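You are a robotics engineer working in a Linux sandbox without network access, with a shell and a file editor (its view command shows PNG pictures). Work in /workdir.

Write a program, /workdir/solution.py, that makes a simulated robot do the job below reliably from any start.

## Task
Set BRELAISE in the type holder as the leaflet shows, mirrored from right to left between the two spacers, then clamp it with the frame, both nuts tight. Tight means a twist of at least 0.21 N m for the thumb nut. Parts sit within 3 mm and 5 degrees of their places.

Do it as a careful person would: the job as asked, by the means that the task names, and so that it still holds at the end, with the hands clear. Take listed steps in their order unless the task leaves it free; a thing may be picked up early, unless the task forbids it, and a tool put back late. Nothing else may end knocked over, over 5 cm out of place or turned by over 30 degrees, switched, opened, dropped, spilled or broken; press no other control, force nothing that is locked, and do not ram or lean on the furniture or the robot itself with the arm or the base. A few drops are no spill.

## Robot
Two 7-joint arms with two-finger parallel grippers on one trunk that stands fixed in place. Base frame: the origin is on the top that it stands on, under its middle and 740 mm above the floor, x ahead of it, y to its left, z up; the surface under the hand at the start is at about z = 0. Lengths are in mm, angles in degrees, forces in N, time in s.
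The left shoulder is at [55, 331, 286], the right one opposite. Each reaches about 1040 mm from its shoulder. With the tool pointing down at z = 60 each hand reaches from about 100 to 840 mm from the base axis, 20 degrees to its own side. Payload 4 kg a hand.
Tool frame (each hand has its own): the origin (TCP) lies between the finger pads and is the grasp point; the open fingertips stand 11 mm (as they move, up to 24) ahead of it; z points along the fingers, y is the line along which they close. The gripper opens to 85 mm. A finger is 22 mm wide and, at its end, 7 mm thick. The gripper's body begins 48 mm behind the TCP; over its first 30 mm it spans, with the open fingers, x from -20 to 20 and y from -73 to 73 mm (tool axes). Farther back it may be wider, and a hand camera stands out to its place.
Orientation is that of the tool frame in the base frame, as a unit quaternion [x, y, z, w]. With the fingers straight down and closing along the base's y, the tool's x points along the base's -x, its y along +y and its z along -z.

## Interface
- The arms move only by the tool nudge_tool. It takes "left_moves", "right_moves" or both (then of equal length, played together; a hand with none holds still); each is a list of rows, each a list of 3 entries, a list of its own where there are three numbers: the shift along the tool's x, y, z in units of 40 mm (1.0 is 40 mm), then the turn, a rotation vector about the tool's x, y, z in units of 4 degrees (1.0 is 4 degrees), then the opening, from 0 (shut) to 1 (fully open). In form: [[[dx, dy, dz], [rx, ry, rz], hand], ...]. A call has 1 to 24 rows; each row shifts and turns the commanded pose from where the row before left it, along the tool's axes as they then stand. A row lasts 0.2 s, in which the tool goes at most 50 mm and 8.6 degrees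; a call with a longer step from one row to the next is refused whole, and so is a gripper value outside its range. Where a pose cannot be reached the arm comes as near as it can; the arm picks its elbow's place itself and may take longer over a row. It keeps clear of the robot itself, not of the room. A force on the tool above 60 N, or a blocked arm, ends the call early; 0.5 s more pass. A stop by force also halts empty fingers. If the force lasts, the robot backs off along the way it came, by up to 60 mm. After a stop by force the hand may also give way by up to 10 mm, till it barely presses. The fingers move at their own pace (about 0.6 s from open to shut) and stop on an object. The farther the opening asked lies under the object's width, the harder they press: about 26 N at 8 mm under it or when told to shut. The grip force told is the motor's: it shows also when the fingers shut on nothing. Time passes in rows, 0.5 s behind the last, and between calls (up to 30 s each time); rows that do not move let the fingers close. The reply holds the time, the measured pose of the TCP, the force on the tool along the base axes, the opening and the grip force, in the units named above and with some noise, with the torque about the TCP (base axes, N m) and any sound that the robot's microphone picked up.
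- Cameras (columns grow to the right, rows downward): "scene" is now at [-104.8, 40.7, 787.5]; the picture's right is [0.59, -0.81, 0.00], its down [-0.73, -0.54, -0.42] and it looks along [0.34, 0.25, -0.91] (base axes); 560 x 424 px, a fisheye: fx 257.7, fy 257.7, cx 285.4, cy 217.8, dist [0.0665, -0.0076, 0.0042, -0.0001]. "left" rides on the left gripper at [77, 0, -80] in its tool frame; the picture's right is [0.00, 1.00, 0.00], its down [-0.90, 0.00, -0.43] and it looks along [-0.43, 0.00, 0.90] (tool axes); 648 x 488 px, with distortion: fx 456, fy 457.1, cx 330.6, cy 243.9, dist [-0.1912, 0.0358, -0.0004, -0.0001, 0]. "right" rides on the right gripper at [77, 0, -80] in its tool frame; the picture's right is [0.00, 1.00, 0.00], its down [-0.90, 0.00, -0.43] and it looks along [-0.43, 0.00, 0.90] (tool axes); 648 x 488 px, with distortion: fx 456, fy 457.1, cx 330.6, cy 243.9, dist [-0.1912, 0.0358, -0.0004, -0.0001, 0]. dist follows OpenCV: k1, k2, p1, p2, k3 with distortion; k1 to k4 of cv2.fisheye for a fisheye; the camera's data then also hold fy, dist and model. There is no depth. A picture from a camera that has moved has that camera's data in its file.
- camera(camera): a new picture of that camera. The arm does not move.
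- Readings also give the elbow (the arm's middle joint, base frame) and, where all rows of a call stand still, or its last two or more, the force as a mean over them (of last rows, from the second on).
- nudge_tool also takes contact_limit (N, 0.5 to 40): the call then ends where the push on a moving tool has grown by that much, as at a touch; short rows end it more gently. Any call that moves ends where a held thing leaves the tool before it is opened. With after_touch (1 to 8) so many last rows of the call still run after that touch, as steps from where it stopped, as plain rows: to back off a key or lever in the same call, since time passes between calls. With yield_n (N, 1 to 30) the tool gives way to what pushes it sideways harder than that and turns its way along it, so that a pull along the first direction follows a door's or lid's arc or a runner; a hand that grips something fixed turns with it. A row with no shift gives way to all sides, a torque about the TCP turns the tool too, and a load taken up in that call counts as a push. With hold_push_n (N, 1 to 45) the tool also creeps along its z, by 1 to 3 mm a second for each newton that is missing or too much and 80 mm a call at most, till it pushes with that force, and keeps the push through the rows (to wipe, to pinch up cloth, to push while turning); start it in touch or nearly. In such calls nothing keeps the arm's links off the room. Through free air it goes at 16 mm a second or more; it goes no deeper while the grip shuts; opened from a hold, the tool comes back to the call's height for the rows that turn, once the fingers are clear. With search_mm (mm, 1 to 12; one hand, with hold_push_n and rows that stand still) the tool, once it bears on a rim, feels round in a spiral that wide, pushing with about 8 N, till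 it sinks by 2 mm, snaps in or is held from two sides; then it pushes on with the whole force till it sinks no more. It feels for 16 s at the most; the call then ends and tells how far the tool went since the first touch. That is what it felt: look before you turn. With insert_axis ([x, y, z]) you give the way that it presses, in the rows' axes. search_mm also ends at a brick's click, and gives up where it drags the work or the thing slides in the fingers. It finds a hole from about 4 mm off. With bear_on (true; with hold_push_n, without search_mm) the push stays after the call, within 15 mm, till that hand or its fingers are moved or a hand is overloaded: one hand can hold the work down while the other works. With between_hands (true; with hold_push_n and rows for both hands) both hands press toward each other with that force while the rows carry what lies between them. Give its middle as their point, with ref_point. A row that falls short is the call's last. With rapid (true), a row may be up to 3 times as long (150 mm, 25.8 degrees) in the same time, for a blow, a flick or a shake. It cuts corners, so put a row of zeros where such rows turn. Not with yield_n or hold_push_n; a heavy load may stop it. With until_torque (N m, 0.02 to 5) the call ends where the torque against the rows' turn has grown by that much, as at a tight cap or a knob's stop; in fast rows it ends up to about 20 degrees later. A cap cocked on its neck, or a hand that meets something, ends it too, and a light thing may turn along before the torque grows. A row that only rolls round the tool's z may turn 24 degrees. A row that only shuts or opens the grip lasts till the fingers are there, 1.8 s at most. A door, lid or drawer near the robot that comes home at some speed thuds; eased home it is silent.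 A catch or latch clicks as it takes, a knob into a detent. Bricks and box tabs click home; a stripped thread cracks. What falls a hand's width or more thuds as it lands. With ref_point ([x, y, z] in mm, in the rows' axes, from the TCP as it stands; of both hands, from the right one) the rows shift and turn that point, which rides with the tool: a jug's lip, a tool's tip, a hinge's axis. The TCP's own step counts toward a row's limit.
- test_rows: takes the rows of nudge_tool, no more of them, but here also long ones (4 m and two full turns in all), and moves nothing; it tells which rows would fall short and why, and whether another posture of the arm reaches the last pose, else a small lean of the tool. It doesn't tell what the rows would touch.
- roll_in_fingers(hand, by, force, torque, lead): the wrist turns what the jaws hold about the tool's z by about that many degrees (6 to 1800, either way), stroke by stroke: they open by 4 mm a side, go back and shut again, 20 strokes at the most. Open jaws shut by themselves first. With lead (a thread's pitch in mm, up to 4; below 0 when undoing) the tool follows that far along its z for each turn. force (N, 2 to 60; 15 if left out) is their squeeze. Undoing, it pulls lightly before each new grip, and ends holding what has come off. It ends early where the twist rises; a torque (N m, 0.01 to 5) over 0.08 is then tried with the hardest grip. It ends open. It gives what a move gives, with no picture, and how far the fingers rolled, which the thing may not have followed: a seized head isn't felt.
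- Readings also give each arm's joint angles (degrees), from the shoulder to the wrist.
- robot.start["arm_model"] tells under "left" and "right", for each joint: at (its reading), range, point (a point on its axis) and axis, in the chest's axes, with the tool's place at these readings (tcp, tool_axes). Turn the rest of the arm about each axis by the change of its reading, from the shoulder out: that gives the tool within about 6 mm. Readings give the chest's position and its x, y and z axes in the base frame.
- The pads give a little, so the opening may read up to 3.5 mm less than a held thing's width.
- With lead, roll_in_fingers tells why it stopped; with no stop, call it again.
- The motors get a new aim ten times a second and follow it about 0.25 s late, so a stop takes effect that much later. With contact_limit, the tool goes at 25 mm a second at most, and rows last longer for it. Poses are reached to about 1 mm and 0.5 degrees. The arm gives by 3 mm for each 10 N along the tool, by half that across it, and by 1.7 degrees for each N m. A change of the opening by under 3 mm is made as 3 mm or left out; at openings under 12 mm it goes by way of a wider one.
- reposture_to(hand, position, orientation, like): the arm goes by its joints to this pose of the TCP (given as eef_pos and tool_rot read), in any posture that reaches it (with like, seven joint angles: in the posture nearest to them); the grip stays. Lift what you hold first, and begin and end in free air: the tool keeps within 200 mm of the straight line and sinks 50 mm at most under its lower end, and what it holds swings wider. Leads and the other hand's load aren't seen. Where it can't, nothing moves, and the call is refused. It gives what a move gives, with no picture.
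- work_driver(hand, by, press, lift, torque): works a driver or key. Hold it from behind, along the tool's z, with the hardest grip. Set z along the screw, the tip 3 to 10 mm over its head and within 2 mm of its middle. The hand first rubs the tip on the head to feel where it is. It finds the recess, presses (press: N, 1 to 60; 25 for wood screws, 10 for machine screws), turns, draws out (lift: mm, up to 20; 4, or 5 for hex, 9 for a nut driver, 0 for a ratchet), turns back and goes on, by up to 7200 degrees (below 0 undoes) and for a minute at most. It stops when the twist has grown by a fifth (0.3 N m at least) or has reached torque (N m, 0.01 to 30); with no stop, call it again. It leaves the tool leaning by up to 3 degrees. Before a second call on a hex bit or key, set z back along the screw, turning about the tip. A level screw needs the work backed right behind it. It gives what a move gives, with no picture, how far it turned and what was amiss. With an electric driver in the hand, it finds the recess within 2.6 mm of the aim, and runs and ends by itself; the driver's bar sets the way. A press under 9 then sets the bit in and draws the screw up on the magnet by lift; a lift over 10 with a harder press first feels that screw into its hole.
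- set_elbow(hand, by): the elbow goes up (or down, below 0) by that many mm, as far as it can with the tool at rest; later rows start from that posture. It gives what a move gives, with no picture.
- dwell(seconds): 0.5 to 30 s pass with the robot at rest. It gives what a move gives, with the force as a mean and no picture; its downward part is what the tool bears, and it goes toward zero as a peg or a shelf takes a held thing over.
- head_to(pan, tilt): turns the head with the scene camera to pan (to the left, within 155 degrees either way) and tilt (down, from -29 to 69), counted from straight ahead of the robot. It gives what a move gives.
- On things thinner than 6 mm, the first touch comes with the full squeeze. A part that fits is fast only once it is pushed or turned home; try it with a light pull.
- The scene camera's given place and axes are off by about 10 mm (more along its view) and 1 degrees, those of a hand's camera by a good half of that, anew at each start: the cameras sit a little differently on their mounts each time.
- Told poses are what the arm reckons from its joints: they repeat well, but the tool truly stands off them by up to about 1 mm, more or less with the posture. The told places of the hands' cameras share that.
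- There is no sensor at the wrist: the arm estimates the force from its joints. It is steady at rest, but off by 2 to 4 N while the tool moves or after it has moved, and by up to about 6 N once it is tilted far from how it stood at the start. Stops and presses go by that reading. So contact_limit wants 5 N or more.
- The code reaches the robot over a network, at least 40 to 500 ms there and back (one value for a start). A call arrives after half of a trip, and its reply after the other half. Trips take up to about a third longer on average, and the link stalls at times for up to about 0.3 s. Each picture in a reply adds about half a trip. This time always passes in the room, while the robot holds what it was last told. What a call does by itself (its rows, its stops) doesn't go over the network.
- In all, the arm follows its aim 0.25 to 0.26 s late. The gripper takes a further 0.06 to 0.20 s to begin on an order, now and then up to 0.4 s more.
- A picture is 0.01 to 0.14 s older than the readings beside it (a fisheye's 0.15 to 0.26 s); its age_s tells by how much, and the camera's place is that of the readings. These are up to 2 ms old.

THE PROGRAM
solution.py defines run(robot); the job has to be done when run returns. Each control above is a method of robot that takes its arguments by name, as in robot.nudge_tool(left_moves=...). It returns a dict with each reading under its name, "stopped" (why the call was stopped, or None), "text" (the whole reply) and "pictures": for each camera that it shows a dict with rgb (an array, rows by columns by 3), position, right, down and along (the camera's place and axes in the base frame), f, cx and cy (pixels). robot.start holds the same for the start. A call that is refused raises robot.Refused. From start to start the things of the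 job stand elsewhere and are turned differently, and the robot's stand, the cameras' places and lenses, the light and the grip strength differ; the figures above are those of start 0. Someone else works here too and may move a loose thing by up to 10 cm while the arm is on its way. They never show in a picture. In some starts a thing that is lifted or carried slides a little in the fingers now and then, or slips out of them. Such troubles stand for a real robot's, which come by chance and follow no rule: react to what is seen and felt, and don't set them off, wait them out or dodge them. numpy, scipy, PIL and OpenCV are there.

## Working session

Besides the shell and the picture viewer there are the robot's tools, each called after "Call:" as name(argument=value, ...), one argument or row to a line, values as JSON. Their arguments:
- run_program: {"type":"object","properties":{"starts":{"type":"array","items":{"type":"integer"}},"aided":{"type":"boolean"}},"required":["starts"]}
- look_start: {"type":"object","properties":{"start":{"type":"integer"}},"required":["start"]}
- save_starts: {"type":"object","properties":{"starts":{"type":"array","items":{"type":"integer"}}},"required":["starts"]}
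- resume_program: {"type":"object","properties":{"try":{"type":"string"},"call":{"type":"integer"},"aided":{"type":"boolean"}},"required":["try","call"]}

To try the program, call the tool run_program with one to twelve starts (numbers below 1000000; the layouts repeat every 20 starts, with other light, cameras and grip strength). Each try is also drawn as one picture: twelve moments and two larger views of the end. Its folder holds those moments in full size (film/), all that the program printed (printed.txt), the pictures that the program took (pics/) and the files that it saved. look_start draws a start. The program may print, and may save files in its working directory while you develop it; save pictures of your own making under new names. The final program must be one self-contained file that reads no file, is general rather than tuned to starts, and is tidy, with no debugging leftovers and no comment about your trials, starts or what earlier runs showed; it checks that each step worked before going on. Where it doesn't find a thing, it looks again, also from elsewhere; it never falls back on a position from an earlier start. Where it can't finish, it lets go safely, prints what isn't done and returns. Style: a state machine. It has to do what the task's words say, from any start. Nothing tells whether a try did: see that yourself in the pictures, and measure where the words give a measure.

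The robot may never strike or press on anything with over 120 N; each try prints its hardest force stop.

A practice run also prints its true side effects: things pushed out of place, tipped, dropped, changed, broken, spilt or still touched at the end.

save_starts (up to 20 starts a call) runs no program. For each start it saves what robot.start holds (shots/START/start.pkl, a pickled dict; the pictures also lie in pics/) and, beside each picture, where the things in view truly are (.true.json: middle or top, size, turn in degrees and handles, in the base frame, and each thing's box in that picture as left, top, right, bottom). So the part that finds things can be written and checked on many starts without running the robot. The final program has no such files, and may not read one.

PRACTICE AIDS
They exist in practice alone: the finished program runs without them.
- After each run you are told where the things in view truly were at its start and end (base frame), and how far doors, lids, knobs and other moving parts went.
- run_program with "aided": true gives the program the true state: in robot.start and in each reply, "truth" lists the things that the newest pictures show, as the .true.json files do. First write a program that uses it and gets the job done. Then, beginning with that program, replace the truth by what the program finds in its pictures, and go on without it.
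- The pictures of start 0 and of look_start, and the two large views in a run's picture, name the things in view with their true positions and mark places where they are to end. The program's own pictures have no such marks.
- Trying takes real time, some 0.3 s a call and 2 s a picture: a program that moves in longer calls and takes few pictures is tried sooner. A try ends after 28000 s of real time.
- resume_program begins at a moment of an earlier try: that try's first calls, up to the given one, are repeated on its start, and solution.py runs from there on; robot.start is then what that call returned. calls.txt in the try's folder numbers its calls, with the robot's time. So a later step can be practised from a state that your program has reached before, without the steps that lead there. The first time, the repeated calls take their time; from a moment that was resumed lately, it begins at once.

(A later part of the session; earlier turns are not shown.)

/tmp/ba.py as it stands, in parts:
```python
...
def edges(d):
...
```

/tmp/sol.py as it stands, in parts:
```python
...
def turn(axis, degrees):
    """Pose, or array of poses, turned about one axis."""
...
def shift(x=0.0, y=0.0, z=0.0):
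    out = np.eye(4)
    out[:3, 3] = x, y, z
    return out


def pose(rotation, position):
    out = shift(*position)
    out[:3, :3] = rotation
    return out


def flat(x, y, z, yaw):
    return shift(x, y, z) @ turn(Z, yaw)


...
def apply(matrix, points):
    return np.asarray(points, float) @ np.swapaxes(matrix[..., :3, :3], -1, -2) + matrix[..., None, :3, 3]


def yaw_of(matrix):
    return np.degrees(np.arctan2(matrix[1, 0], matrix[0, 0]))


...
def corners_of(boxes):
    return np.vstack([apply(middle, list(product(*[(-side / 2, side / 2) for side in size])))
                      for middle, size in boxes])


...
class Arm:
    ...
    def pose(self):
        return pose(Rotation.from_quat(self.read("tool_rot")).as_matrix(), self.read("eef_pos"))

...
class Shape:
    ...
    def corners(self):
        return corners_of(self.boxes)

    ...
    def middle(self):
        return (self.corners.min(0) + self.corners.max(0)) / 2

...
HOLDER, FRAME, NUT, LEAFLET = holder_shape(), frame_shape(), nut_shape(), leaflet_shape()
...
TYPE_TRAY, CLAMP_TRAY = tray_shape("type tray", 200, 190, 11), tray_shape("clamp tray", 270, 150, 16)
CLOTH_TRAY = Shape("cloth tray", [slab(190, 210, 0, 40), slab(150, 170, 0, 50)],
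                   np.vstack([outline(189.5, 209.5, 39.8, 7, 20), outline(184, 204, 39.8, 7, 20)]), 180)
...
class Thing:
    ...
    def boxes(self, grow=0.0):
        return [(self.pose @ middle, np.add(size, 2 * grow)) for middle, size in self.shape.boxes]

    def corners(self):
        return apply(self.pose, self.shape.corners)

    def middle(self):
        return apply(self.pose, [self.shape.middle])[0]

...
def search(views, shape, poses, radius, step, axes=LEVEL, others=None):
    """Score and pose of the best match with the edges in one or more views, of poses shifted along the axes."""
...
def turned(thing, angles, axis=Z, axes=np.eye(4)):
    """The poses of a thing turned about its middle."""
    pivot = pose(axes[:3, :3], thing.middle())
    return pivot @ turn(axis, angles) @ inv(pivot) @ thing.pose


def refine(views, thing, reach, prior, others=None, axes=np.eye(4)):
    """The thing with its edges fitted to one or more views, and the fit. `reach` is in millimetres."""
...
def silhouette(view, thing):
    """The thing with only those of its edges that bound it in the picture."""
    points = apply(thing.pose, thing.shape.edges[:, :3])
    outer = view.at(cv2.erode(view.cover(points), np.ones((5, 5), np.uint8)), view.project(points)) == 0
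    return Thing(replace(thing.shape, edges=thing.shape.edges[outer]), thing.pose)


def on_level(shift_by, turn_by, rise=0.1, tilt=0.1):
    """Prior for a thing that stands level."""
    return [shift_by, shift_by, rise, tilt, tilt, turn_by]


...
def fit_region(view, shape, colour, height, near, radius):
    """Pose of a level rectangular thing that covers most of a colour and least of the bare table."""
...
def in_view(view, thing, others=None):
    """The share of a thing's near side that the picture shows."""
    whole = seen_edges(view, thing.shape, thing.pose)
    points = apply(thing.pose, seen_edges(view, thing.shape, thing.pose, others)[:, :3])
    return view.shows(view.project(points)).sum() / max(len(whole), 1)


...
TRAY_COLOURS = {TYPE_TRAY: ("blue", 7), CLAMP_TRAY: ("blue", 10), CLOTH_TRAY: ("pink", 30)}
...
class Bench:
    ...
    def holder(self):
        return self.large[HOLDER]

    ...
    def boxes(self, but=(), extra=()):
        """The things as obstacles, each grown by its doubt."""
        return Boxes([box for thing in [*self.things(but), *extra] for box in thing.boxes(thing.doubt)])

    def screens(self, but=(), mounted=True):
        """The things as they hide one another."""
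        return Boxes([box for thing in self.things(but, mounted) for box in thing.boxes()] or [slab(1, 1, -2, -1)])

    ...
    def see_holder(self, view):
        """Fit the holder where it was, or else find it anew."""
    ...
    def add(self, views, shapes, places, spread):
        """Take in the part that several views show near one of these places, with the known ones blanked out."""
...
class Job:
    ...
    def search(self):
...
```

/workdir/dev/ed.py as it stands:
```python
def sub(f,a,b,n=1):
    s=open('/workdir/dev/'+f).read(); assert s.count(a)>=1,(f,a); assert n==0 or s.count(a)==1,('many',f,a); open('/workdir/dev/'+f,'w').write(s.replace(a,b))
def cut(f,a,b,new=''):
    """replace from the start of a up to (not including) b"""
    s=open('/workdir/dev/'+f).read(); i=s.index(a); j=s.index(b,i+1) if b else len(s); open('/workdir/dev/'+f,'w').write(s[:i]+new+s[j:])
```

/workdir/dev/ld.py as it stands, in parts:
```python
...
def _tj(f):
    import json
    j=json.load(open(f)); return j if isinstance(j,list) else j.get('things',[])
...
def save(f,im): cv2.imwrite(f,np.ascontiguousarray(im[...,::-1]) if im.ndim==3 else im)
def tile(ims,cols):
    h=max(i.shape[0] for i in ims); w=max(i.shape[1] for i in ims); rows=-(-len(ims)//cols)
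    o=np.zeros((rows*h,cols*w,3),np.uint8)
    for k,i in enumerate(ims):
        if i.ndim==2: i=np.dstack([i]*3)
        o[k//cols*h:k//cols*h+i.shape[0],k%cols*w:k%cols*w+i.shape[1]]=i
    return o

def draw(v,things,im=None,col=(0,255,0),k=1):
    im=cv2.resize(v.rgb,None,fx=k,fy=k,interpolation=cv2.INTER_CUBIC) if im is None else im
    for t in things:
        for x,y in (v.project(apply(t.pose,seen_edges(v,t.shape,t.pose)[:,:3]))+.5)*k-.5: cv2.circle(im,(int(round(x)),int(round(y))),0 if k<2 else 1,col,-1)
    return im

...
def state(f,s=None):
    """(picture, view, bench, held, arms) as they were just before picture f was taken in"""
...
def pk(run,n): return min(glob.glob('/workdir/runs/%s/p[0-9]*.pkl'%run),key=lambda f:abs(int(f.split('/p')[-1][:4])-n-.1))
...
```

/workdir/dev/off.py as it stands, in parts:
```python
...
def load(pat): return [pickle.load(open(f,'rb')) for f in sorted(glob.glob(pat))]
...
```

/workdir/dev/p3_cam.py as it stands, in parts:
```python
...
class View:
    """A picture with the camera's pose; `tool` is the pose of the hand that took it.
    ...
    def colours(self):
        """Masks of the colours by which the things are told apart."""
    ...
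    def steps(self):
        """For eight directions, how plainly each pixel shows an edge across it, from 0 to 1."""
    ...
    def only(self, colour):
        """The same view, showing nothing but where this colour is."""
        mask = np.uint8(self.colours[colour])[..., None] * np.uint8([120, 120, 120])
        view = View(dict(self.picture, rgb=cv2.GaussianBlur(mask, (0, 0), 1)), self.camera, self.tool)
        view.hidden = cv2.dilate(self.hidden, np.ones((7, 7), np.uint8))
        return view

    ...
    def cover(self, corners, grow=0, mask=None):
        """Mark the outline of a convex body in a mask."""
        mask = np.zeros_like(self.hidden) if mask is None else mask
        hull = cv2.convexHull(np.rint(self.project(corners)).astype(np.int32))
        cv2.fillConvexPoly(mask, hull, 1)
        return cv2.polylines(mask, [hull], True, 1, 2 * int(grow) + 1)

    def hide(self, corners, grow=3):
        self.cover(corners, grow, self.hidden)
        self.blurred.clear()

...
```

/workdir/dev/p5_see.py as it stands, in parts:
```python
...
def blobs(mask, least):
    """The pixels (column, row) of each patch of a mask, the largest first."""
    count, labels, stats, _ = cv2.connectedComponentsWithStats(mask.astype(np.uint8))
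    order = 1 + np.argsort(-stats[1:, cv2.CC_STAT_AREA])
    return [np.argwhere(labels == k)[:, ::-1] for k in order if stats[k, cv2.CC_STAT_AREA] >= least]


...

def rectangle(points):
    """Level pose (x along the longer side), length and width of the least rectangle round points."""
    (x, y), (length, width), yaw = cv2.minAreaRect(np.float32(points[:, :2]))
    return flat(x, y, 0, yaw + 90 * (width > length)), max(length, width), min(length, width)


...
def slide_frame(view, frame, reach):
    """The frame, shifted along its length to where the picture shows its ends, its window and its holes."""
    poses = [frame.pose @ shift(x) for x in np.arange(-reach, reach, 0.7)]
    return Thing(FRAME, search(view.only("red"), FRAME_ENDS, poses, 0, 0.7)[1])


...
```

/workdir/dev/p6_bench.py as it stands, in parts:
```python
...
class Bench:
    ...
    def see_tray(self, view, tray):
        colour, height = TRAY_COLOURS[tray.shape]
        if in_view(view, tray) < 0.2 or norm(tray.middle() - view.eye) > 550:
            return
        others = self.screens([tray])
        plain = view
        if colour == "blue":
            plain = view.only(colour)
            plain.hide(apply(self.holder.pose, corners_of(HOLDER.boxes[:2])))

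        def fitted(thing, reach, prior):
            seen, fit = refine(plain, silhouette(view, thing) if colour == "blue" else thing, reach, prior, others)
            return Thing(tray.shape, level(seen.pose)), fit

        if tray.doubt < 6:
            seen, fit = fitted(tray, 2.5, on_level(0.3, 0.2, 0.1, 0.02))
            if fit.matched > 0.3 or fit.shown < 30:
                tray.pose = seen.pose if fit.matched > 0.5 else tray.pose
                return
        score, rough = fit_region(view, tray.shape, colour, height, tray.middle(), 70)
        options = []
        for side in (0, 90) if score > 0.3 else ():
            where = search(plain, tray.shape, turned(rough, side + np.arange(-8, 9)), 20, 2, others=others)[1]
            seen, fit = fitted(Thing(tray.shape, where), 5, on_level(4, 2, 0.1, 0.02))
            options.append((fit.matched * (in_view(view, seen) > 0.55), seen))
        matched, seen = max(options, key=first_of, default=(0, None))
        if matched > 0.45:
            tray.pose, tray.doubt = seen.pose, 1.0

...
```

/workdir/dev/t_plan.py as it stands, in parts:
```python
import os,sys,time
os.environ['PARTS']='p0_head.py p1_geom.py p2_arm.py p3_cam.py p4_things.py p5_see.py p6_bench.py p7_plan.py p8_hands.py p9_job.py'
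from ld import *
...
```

View /tmp/a.png

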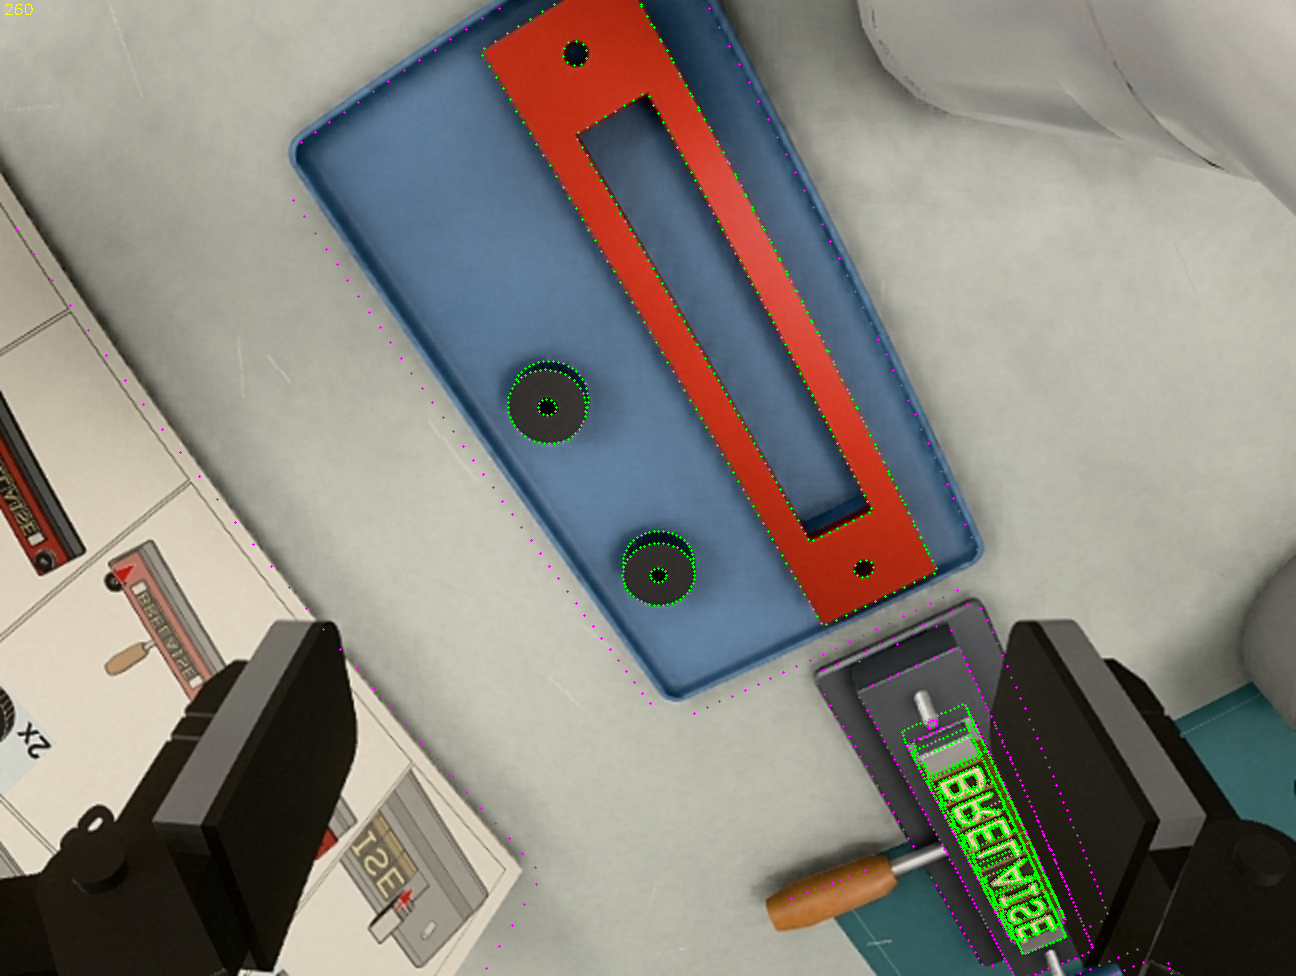

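```bash
cd /workdir/dev; grep -n "def only" -A14 p3_cam.py; grep -n "def colours" -A26 p3_cam.py; cat > t_tray.py <<'E'
from t_plan import *
def dbg(run,n,shape):
    p,v,b,h,A=state(pk(run,n)); v.hide(apply(b.large[LEAFLET].pose, LEAFLET.edges[:, :3]), 8) if LEAFLET in b.large else 0; b.see_holder(v)
    tray=b.large[shape]; colour,height=TRAY_COLOURS[shape]; others=b.screens([tray]); plain=v.only(colour); plain.hide(apply(b.holder.pose, corners_of(HOLDER.boxes[:2])))
    score,rough=fit_region(v,shape,colour,height,tray.middle(),70); out=[n,round(in_view(v,tray),2),round(float(score),2),np.round(rough.middle())]
    for side in (0,90):
        s,where=search(plain,shape,turned(rough,side+np.arange(-8,9)),20,2,others=others)
        seen,fit=refine(plain,silhouette(v,Thing(shape,where)),5,on_level(4,2,.1,.02),others)
        out+=[round(s,2),np.round(seen.pose[:2,3]),round(yaw_of(seen.pose)),round(fit.matched,2),fit.shown,round(in_view(v,Thing(shape,seen.pose)),2)]
    print(*out); return v,plain
if __name__=='__main__':
    for n in (257,260,264): v,pl=dbg('021_start53',n,CLAMP_TRAY)
    save('/tmp/a.png',tile([v.rgb,np.uint8(v.colours['blue']*255),np.uint8(np.clip(pl.steps.max(0)*120,0,255))],3))
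E
python t_tray.py
```

```text
70:    def only(self, colour):
71-        """The same view, showing nothing but where this colour is."""
72-        mask = np.uint8(self.colours[colour])[..., None] * np.uint8([120, 120, 120])
73-        view = View(dict(self.picture, rgb=cv2.GaussianBlur(mask, (0, 0), 1)), self.camera, self.tool)
74-        view.hidden = cv2.dilate(self.hidden, np.ones((7, 7), np.uint8))
75-        return view
76-
77-    def scale(self, point):
78-        """Pixels for each millimetre near a point."""
79-        depth = norm(point - self.eye) if self.fisheye else (point - self.eye) @ self.camera[:3, 2]
80-        return self.focal[0] / max(depth, 30)
81-
82-    def project(self, points):
83-        """Pixels of points; those behind or far beside the camera land outside the picture."""
84-        local = (np.asarray(points, float) - self.eye) @ self.camera[:3, :3]
42:    def colours(self):
43-        """Masks of the colours by which the things are told apart."""
44-        hue, saturation, value = np.moveaxis(cv2.cvtColor(self.balanced, cv2.COLOR_RGB2HSV), -1, 0)
45-        masks = {name: (np.abs(wrap(hue - middle)) < reach) & (saturation > pale) & (value > dark)
46-                 for name, (middle, reach, pale, dark) in COLOURS.items()}
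47-        masks["table"] = (saturation < 0.07) & (np.abs(value - 0.95) < 0.3)
48-        masks["black"] = (saturation < 0.3) & (value < 0.65)
49-        return {name: mask & (self.hidden == 0) for name, mask in masks.items()}
50-
51-    @cached_property
52-    def steps(self):
53-        """For eight directions, how plainly each pixel shows an edge across it, from 0 to 1."""
54-        dx, dy = (cv2.Sobel(self.tone, -1, *order, scale=1 / 8) for order in ((1, 0), (0, 1)))
55-        xx, xy, yy = (cv2.GaussianBlur(part.mean(2), (0, 0), 0.8) for part in (dx * dx, dx * dy, dy * dy))
56-        strength = np.sqrt(np.maximum([xx * np.cos(a) ** 2 + xy * np.sin(2 * a) + yy * np.sin(a) ** 2
57-                                       for a in np.arange(8) * np.pi / 8], 0))
58-        excess = np.maximum(strength - 1.6 * np.roll(strength, 4, 0) - 0.3, 0)
59-        return (excess / (excess + 2.5)).astype(np.float32)
60-
61-    def worth(self, blur):
62-        """The steps, spread by `blur` pixels, as a score for each direction and pixel."""
63-        if blur not in self.blurred:
64-            steps, spot = self.steps, np.ones((2 * int(blur + 0.4) + 1,) * 2, np.uint8)
65-            if blur > 0.7:
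66-                steps = np.array([(cv2.dilate(image, spot) + cv2.GaussianBlur(image, (0, 0), blur)) / 2 for image in steps])
67-            self.blurred[blur] = ((steps - 0.5 * steps.mean(0) - 0.12) * (self.hidden == 0)).reshape(8, -1)
68-        return self.blurred[blur]
257 0.89 0.65 [ 218. -265.    8.] 0.46 [ 221. -269.] 91 0.34 102 0.88 -0.07 [ 220. -279.] 172 0.05 97 0.82
260 0.92 0.67 [ 219. -264.    8.] 0.48 [ 219. -271.] 89 0.36 102 0.86 -0.07 [ 217. -274.] -179 0.08 122 0.89
264 0.92 0.67 [ 219. -264.    8.] 0.48 [ 219. -271.] 89 0.37 102 0.86 -0.07 [ 217. -274.] -179 0.09 122 0.89
```

View /tmp/a.png

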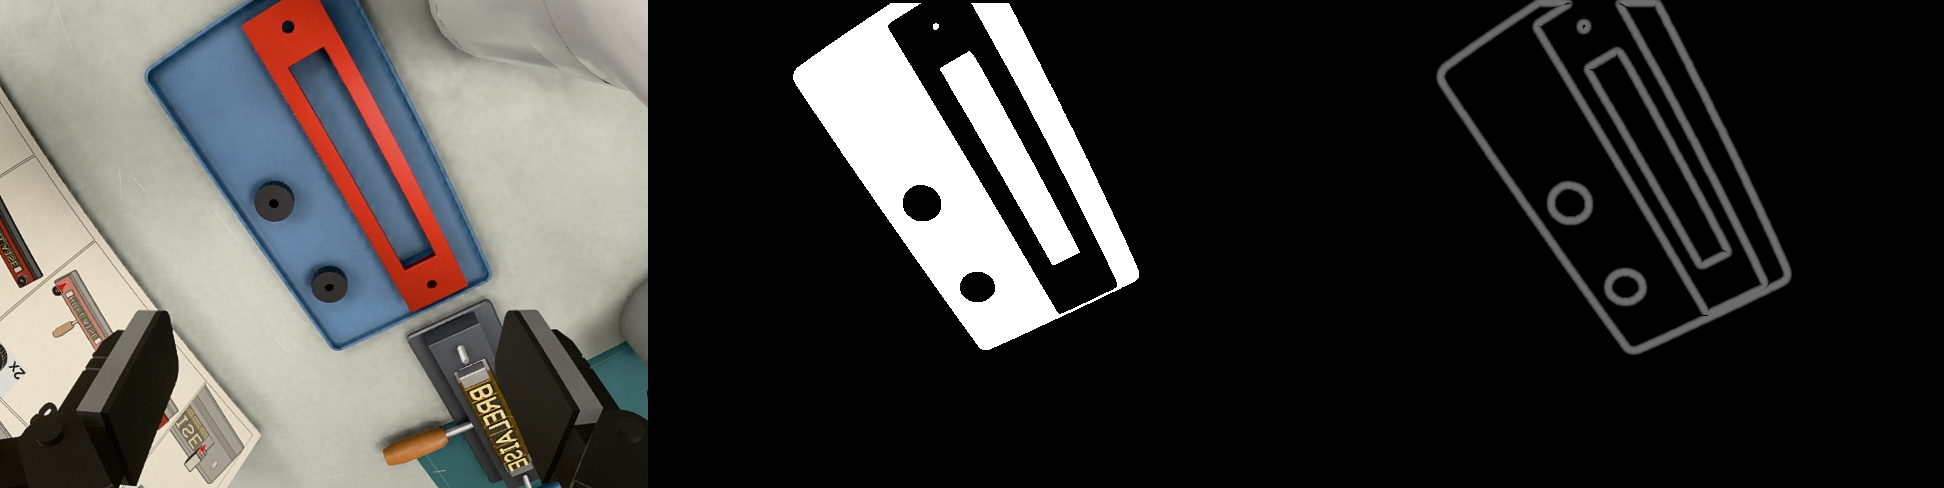

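```bash
cd /workdir/dev; cat > t_tray2.py <<'E'
from t_plan import *
from multiprocessing import Pool
NAMES={TYPE_TRAY:'brass type tray',CLAMP_TRAY:'type clamp tray',CLOTH_TRAY:'face cloth tray'}
def one(f):
    try: p,v,b,h,A=state(f)
    except Exception: return []
    if not A[p['cam']].camera.calibrated: return []
    if LEAFLET in b.large: v.hide(apply(b.large[LEAFLET].pose, LEAFLET.edges[:, :3]), 8)
    b.see_holder(v); out=[]; rng=np.random.default_rng(1)
    for shape,name in NAMES.items():
        T=[q for q in p['truth'] or [] if q['name']==name]
        if shape not in b.large or not T: continue
        tr=flat(*T[0]['centre'][:2],0,T[0]['yaw']); share=in_view(v,Thing(shape,tr))
        if share<0.3 or norm(tr[:3,3]-v.eye)>500: continue
        t=b.large[shape]; t.pose=shift(*rng.normal(0,6,2))@tr@turn(Z,rng.normal(0,2)); t.doubt=12
        b.see_tray(v,t)
        e=min(norm(t.corners()[:8,None]-apply(tr@turn(Z,k),shape.corners)[None,:8],axis=-1).min(1).max() for k in (0,90))
        out.append((shape.name,share,t.doubt<6,e,f))
    return out
if __name__=='__main__':
    cv2.setNumThreads(1)
    fs=[f for f in sorted(glob.glob('../runs/021_*/p0[0-4]*.pkl')) if 'scene' not in f][::3]
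    R=sum(Pool(2).map(one,fs,8),[])
    for name in ('type tray','clamp tray','cloth tray'):
        for lo,hi in ((.3,.6),(.6,.8),(.8,1.1)):
            r=[x for x in R if x[0]==name and lo<=x[1]<hi]; e=np.array([x[3] for x in r if x[2]] or [0])
            print(name,lo,len(r),'got',sum(x[2] for x in r),'err med %.1f max %.1f'%(np.median(e),e.max()),[x[4][8:27] for x in r if x[2] and x[3]>5][:4])
E
time python t_tray2.py
python - <<'E'
from ed import *
sub('p3_cam.py','''    def only(self, colour):
        """The same view, showing nothing but where this colour is."""
        mask = np.uint8(self.colours[colour])[..., None] * np.uint8([120, 120, 120])
        view = View(dict(self.picture, rgb=cv2.GaussianBlur(mask, (0, 0), 1)), self.camera, self.tool)
''','''    def only(self, mask):
        """The same view, showing nothing but a mask."""
        rgb = cv2.GaussianBlur(np.uint8(mask)[..., None] * np.uint8([120, 120, 120]), (0, 0), 1)
        view = View(dict(self.picture, rgb=rgb), self.camera, self.tool)
''')
sub('p5_see.py','view.only("red")','view.only(view.colours["red"])')
sub('p5_see.py','''def rectangle(points):''','''def filled(mask):
    """A mask with the holes and notches of its large patches filled in."""
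    whole = np.zeros(mask.shape, np.uint8)
    for patch in blobs(mask, 300):
        cv2.fillConvexPoly(whole, cv2.convexHull(np.int32(patch)), 1)
    return whole


def rectangle(points):''')
sub('p6_bench.py','''            plain = view.only(colour)
            plain.hide(apply(self.holder.pose, corners_of(HOLDER.boxes[:2])))
''','''            mirror = apply(self.holder.pose, corners_of(HOLDER.boxes[:2]))
            plain = view.only(filled(view.colours[colour] & (view.cover(mirror, 2) == 0)))
            plain.hide(mirror, 5)
''')
E
time python t_tray2.py
```

```text
type tray 0.3 88 got 14 err med 1.5 max 2.2 []
type tray 0.6 16 got 15 err med 1.3 max 9.5 ['021_start45/p0026_l', '021_start47/p0326_r']
type tray 0.8 12 got 12 err med 1.6 max 4.8 []
clamp tray 0.3 39 got 2 err med 12.0 max 13.0 ['021_start42/p0371_r', '021_start47/p0422_r']
clamp tray 0.6 15 got 12 err med 9.8 max 13.0 ['021_start41/p0332_r', '021_start41/p0356_r', '021_start44/p0338_r', '021_start44/p0374_r']
clamp tray 0.8 21 got 9 err med 6.3 max 13.7 ['021_start41/p0362_r', '021_start41/p0421_r', '021_start41/p0430_r', '021_start41/p0439_r']
cloth tray 0.3 2 got 0 err med 0.0 max 0.0 []
cloth tray 0.6 0 got 0 err med 0.0 max 0.0 []
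cloth tray 0.8 1 got 1 err med 2.6 max 2.6 []
type tray 0.3 88 got 14 err med 1.5 max 8.4 ['021_start49/p0173_r', '021_start57/p0297_l']
type tray 0.6 16 got 15 err med 1.4 max 10.1 ['021_start47/p0326_r']
type tray 0.8 12 got 12 err med 1.8 max 7.7 ['021_start44/p0107_l', '021_start55/p0310_r']
clamp tray 0.3 39 got 2 err med 11.6 max 12.7 ['021_start42/p0371_r', '021_start47/p0422_r']
clamp tray 0.6 15 got 12 err med 9.3 max 12.2 ['021_start41/p0332_r', '021_start41/p0356_r', '021_start44/p0338_r', '021_start44/p0374_r']
clamp tray 0.8 21 got 11 err med 3.7 max 12.7 ['021_start41/p0362_r', '021_start41/p0421_r', '021_start41/p0430_r', '021_start41/p0439_r']
cloth tray 0.3 2 got 0 err med 0.0 max 0.0 []
cloth tray 0.6 0 got 0 err med 0.0 max 0.0 []
cloth tray 0.8 1 got 1 err med 2.6 max 2.6 []
real	0m58.710s
user	1m24.644s
sys	0m11.576s

real	1m0.056s
user	1m26.802s
sys	0m11.241s
```

```bash
cd /workdir/dev; python - <<'E'
from ld import *
import collections
S=collections.defaultdict(set)
for f in glob.glob('../shots/*/pics/*.true.json'):
    for q in _tj(f) if False else __import__('ld')._tj(f):
        S[q['name']].add(tuple(q['size']))
for f in sorted(glob.glob('../runs/021_*/p*.pkl'))[::10]:
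    for q in pickle.load(open(f,'rb'))['truth'] or []: S[q['name']].add(tuple(q['size']))
for k,v in S.items(): print(k,sorted(v)[:6])
from t_tray import *
p,v,b,h,A=state(pk('021_start53',260)); t=Thing(CLAMP_TRAY,flat(220,-267,0,90))
p2,v2,b2,h,A=state(pk('021_start41',362)); t2=Thing(CLAMP_TRAY,flat(270,-467,0,90))
save('/tmp/a.png',tile([draw(v,[t],k=1),draw(v2,[t2],k=1)],2))
E
```

```text
Traceback (most recent call last):
  File "<stdin>", line 6, in <module>
KeyError: 'size'
```

View /tmp/a.png

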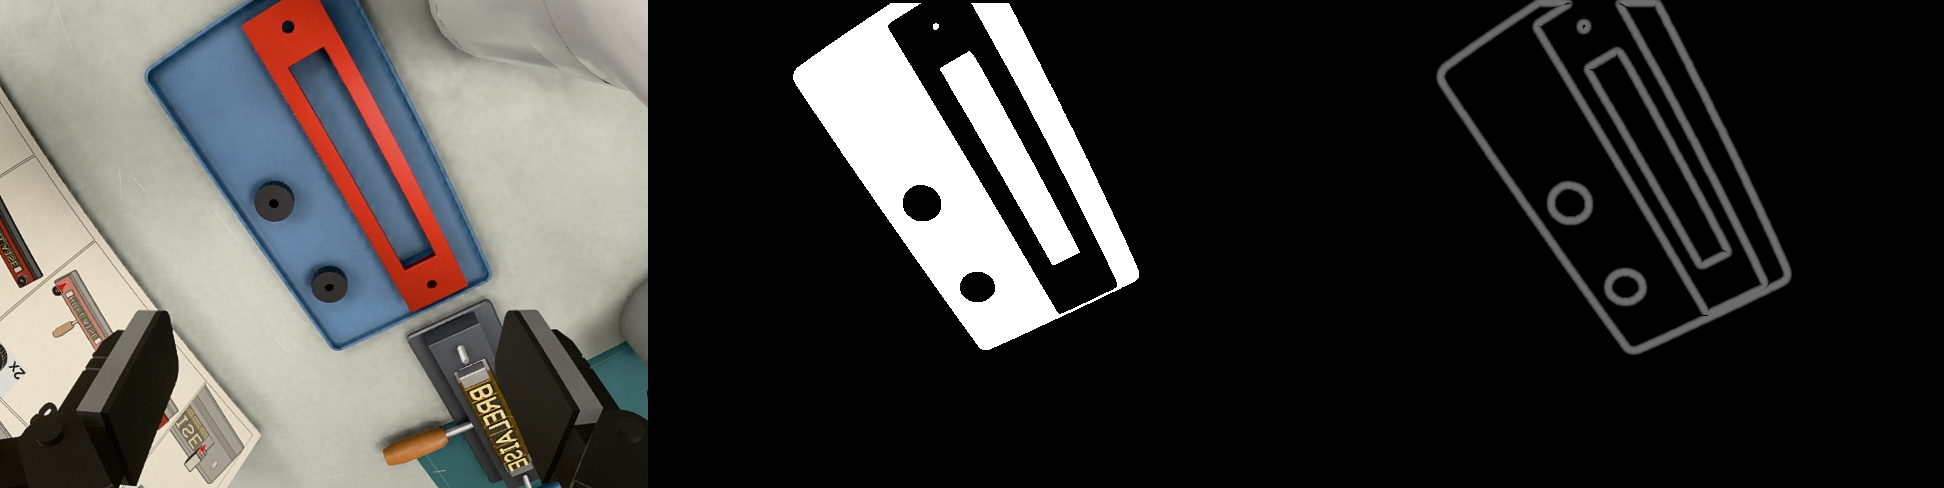

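```bash
cd /workdir/dev; rm /tmp/a.png; python - <<'E'
from t_tray import *
import collections
S=collections.defaultdict(set)
for f in sorted(glob.glob('../runs/021_*/p*.pkl'))[::10]:
    for q in pickle.load(open(f,'rb'))['truth'] or []:
        if 'size' in q and 'tray' in q['name']: S[q['name']].add(tuple(q['size']))
for k,v in S.items(): print(k,sorted(v)[:6])
p,v,b,h,A=state(pk('021_start53',260)); t=Thing(CLAMP_TRAY,flat(220,-267,0,90))
p2,v2,b2,h,A=state(pk('021_start41',362)); t2=Thing(CLAMP_TRAY,flat(270,-467,0,90))
save('/tmp/a.png',tile([draw(v,[t],k=2)[:800,200:1150],draw(v2,[t2],k=2)],2))
E
```

```text
type clamp tray [(270.0, 150.0, 16.0)]
brass type tray [(200.0, 190.0, 11.0)]
face cloth tray [(190.0, 210.0, 40.0)]
```

View /tmp/a.png

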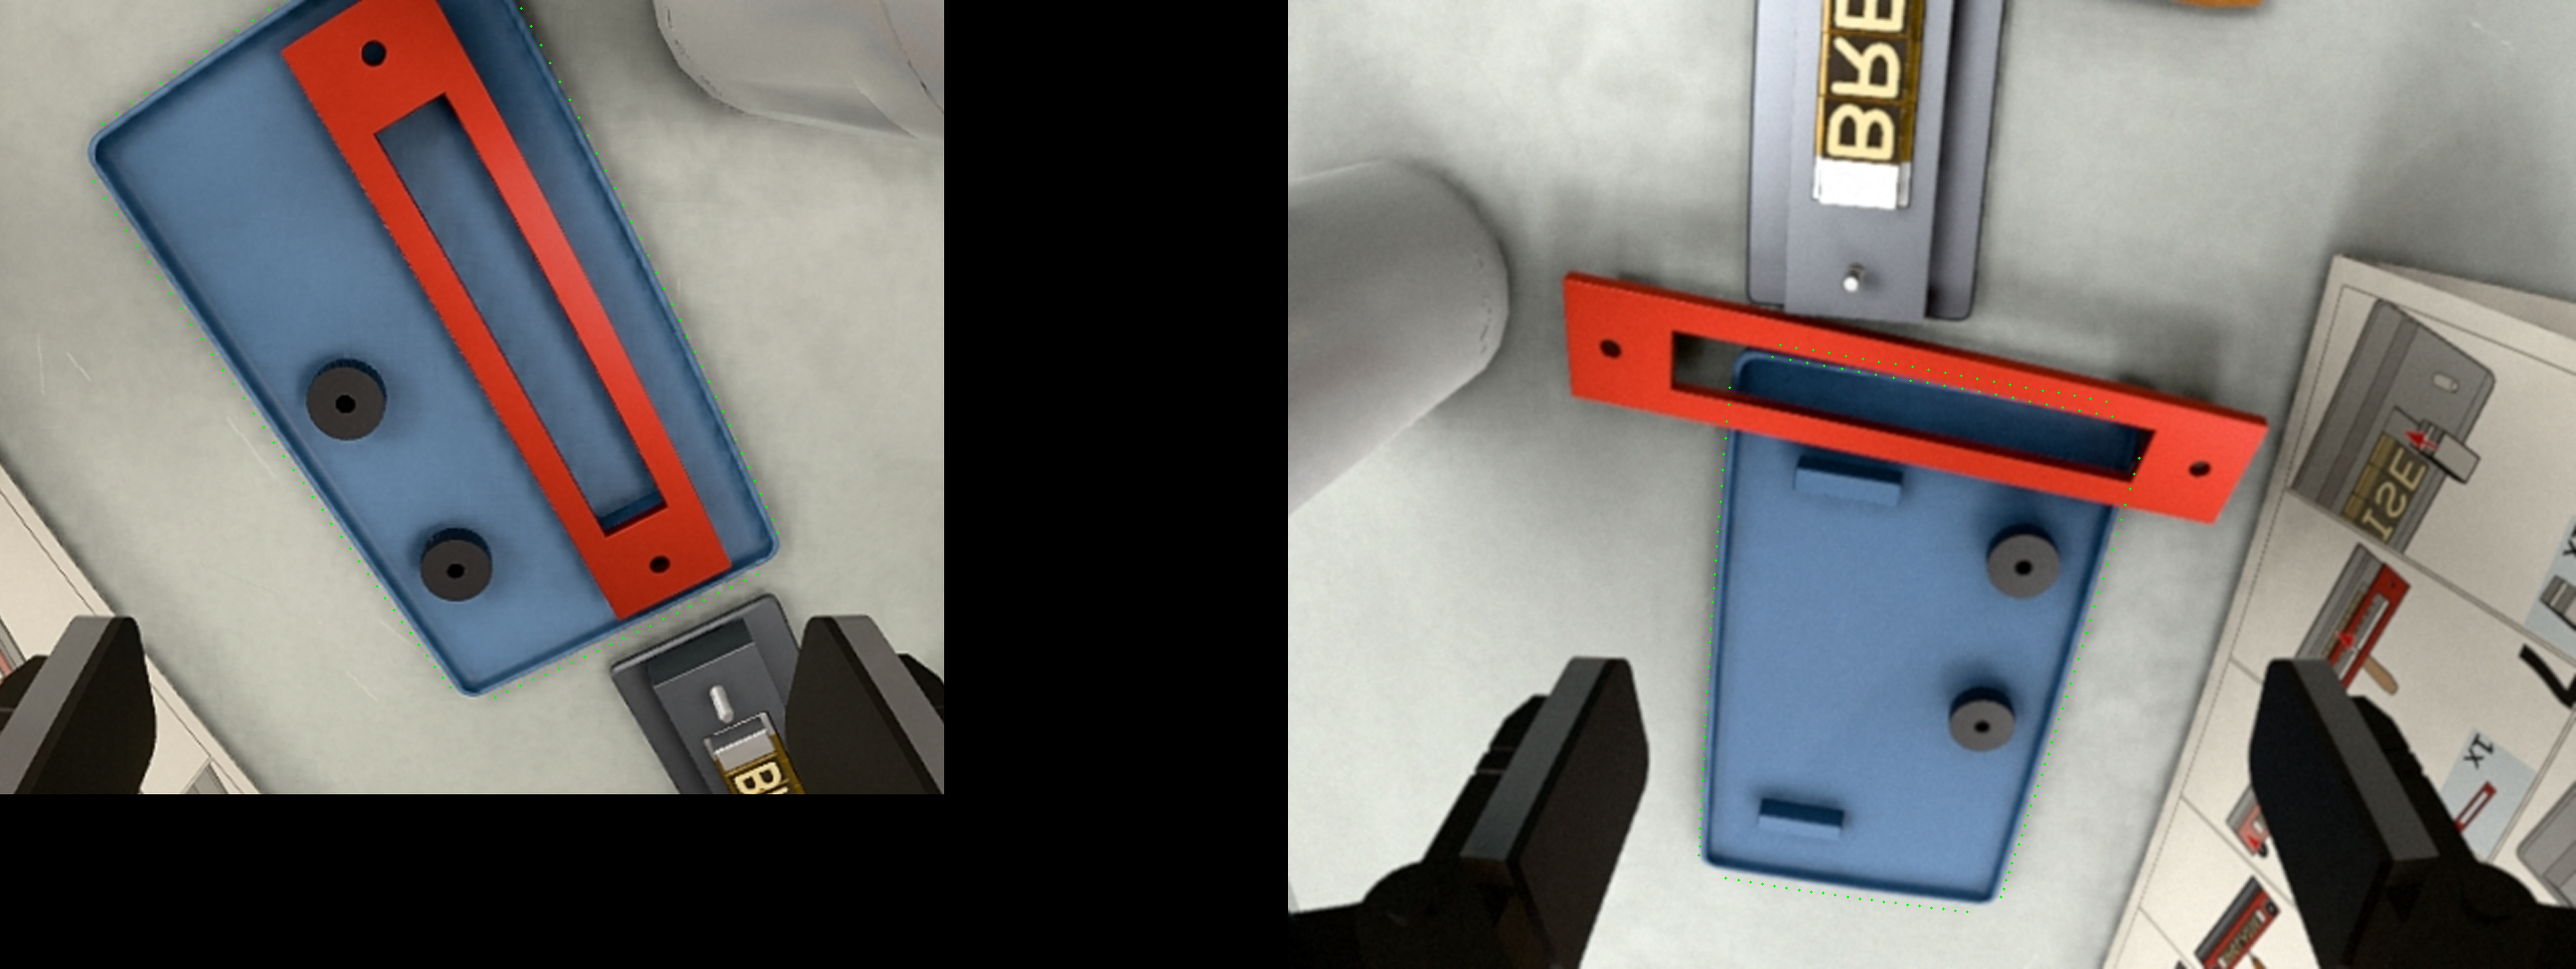

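```bash
cd /workdir/dev; ls -la; wc -l p*.py; cat build.sh; ls /workdir; ls /workdir/tries 2>/dev/null | tail -5
```

```text
total 300
drwxr-xr-x  2 agent agent  4096 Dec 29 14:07 .
drwxr-xr-x 11 agent agent  4096 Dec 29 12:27 ..
-rw-r--r--  1 agent agent  2972 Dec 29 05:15 base0.py
-rwxr-xr-x  1 agent agent   366 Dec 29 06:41 build.sh
-rw-r--r--  1 agent agent  1443 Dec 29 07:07 dbg.py
-rw-r--r--  1 agent agent  4304 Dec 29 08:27 dbg2.py
-rw-r--r--  1 agent agent   402 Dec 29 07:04 ed.py
-rw-r--r--  1 agent agent  1297 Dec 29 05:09 exp1.py
-rw-r--r--  1 agent agent  1512 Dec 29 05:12 exp2.py
-rw-r--r--  1 agent agent  2094 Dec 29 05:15 exp3.py
-rw-r--r--  1 agent agent  2059 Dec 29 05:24 exp4.py
-rw-r--r--  1 agent agent  2145 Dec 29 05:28 exp5.py
-rw-r--r--  1 agent agent  2826 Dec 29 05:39 exp6.py
-rw-r--r--  1 agent agent  2415 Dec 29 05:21 geofit.py
-rw-r--r--  1 agent agent  1148 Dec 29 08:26 held_stats.py
-rw-r--r--  1 agent agent   818 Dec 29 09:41 idstat.py
-rw-r--r--  1 agent agent  1117 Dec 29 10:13 inject.py
-rw-r--r--  1 agent agent  1744 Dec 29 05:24 kin0.py
-rw-r--r--  1 agent agent  5713 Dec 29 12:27 ld.py
-rwxr-xr-x  1 agent agent   307 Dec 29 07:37 lg.sh
-rw-r--r--  1 agent agent  2258 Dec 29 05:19 off.py
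-rw-r--r--  1 agent agent   475 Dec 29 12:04 p0_head.py
-rw-r--r--  1 agent agent  3661 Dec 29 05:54 p1_geom.py
-rw-r--r--  1 agent agent 14824 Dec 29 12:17 p2_arm.py
-rw-r--r--  1 agent agent 15543 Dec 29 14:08 p3_cam.py
-rw-r--r--  1 agent agent  9107 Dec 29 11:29 p4_things.py
-rw-r--r--  1 agent agent 22132 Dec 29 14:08 p5_see.py
-rw-r--r--  1 agent agent 20107 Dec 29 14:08 p6_bench.py
-rw-r--r--  1 agent agent 18421 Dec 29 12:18 p7_plan.py
-rw-r--r--  1 agent agent 10705 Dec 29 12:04 p8_hands.py
-rw-r--r--  1 agent agent 17471 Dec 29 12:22 p9_job.py
-rwxr-xr-x  1 agent agent   546 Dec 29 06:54 resume.sh
-rw-r--r--  1 agent agent  1439 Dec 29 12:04 scr.py
-rwxr-xr-x  1 agent agent   489 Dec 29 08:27 sm.sh
-rw-r--r--  1 agent agent  1562 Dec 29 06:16 t4.py
-rw-r--r--  1 agent agent  2170 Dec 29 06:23 t7.py
-rw-r--r--  1 agent agent  1372 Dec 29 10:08 t_id.py
-rw-r--r--  1 agent agent   358 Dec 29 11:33 t_nut.py
-rw-r--r--  1 agent agent  1005 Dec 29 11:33 t_nut2.py
-rw-r--r--  1 agent agent  1225 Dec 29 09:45 t_odd.py
-rw-r--r--  1 agent agent  3350 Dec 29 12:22 t_plan.py
-rw-r--r--  1 agent agent  1202 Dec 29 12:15 t_route.py
-rw-r--r--  1 agent agent  1099 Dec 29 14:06 t_tray.py
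-rw-r--r--  1 agent agent  1567 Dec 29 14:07 t_tray2.py
-rwxr-xr-x  1 agent agent   779 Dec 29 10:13 tr.sh
-rw-r--r--  1 agent agent   919 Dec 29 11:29 twist.py
    16 p0_head.py
   113 p1_geom.py
   295 p2_arm.py
   306 p3_cam.py
   202 p4_things.py
   428 p5_see.py
   363 p6_bench.py
   344 p7_plan.py
   222 p8_hands.py
   382 p9_job.py
  2671 total
#!/bin/bash
# build.sh [dbg]
cd /workdir/dev
cat p0_head.py p1_geom.py p2_arm.py p3_cam.py p4_things.py p5_see.py p6_bench.py p7_plan.py p8_hands.py p9_job.py > /tmp/sol.py
if [ "$1" != "" ]; then cat dbg.py dbg2.py >> /tmp/sol.py; [ "$2" != "" ] && cat $2 >> /tmp/sol.py; fi
python -m py_compile /tmp/sol.py && cp /tmp/sol.py ../solution.py && wc -l ../solution.py
dev
dev_bak1
dev_bak2
dev_bak3
dev_bak4
pics
runs
shots
solution.py
start0
```

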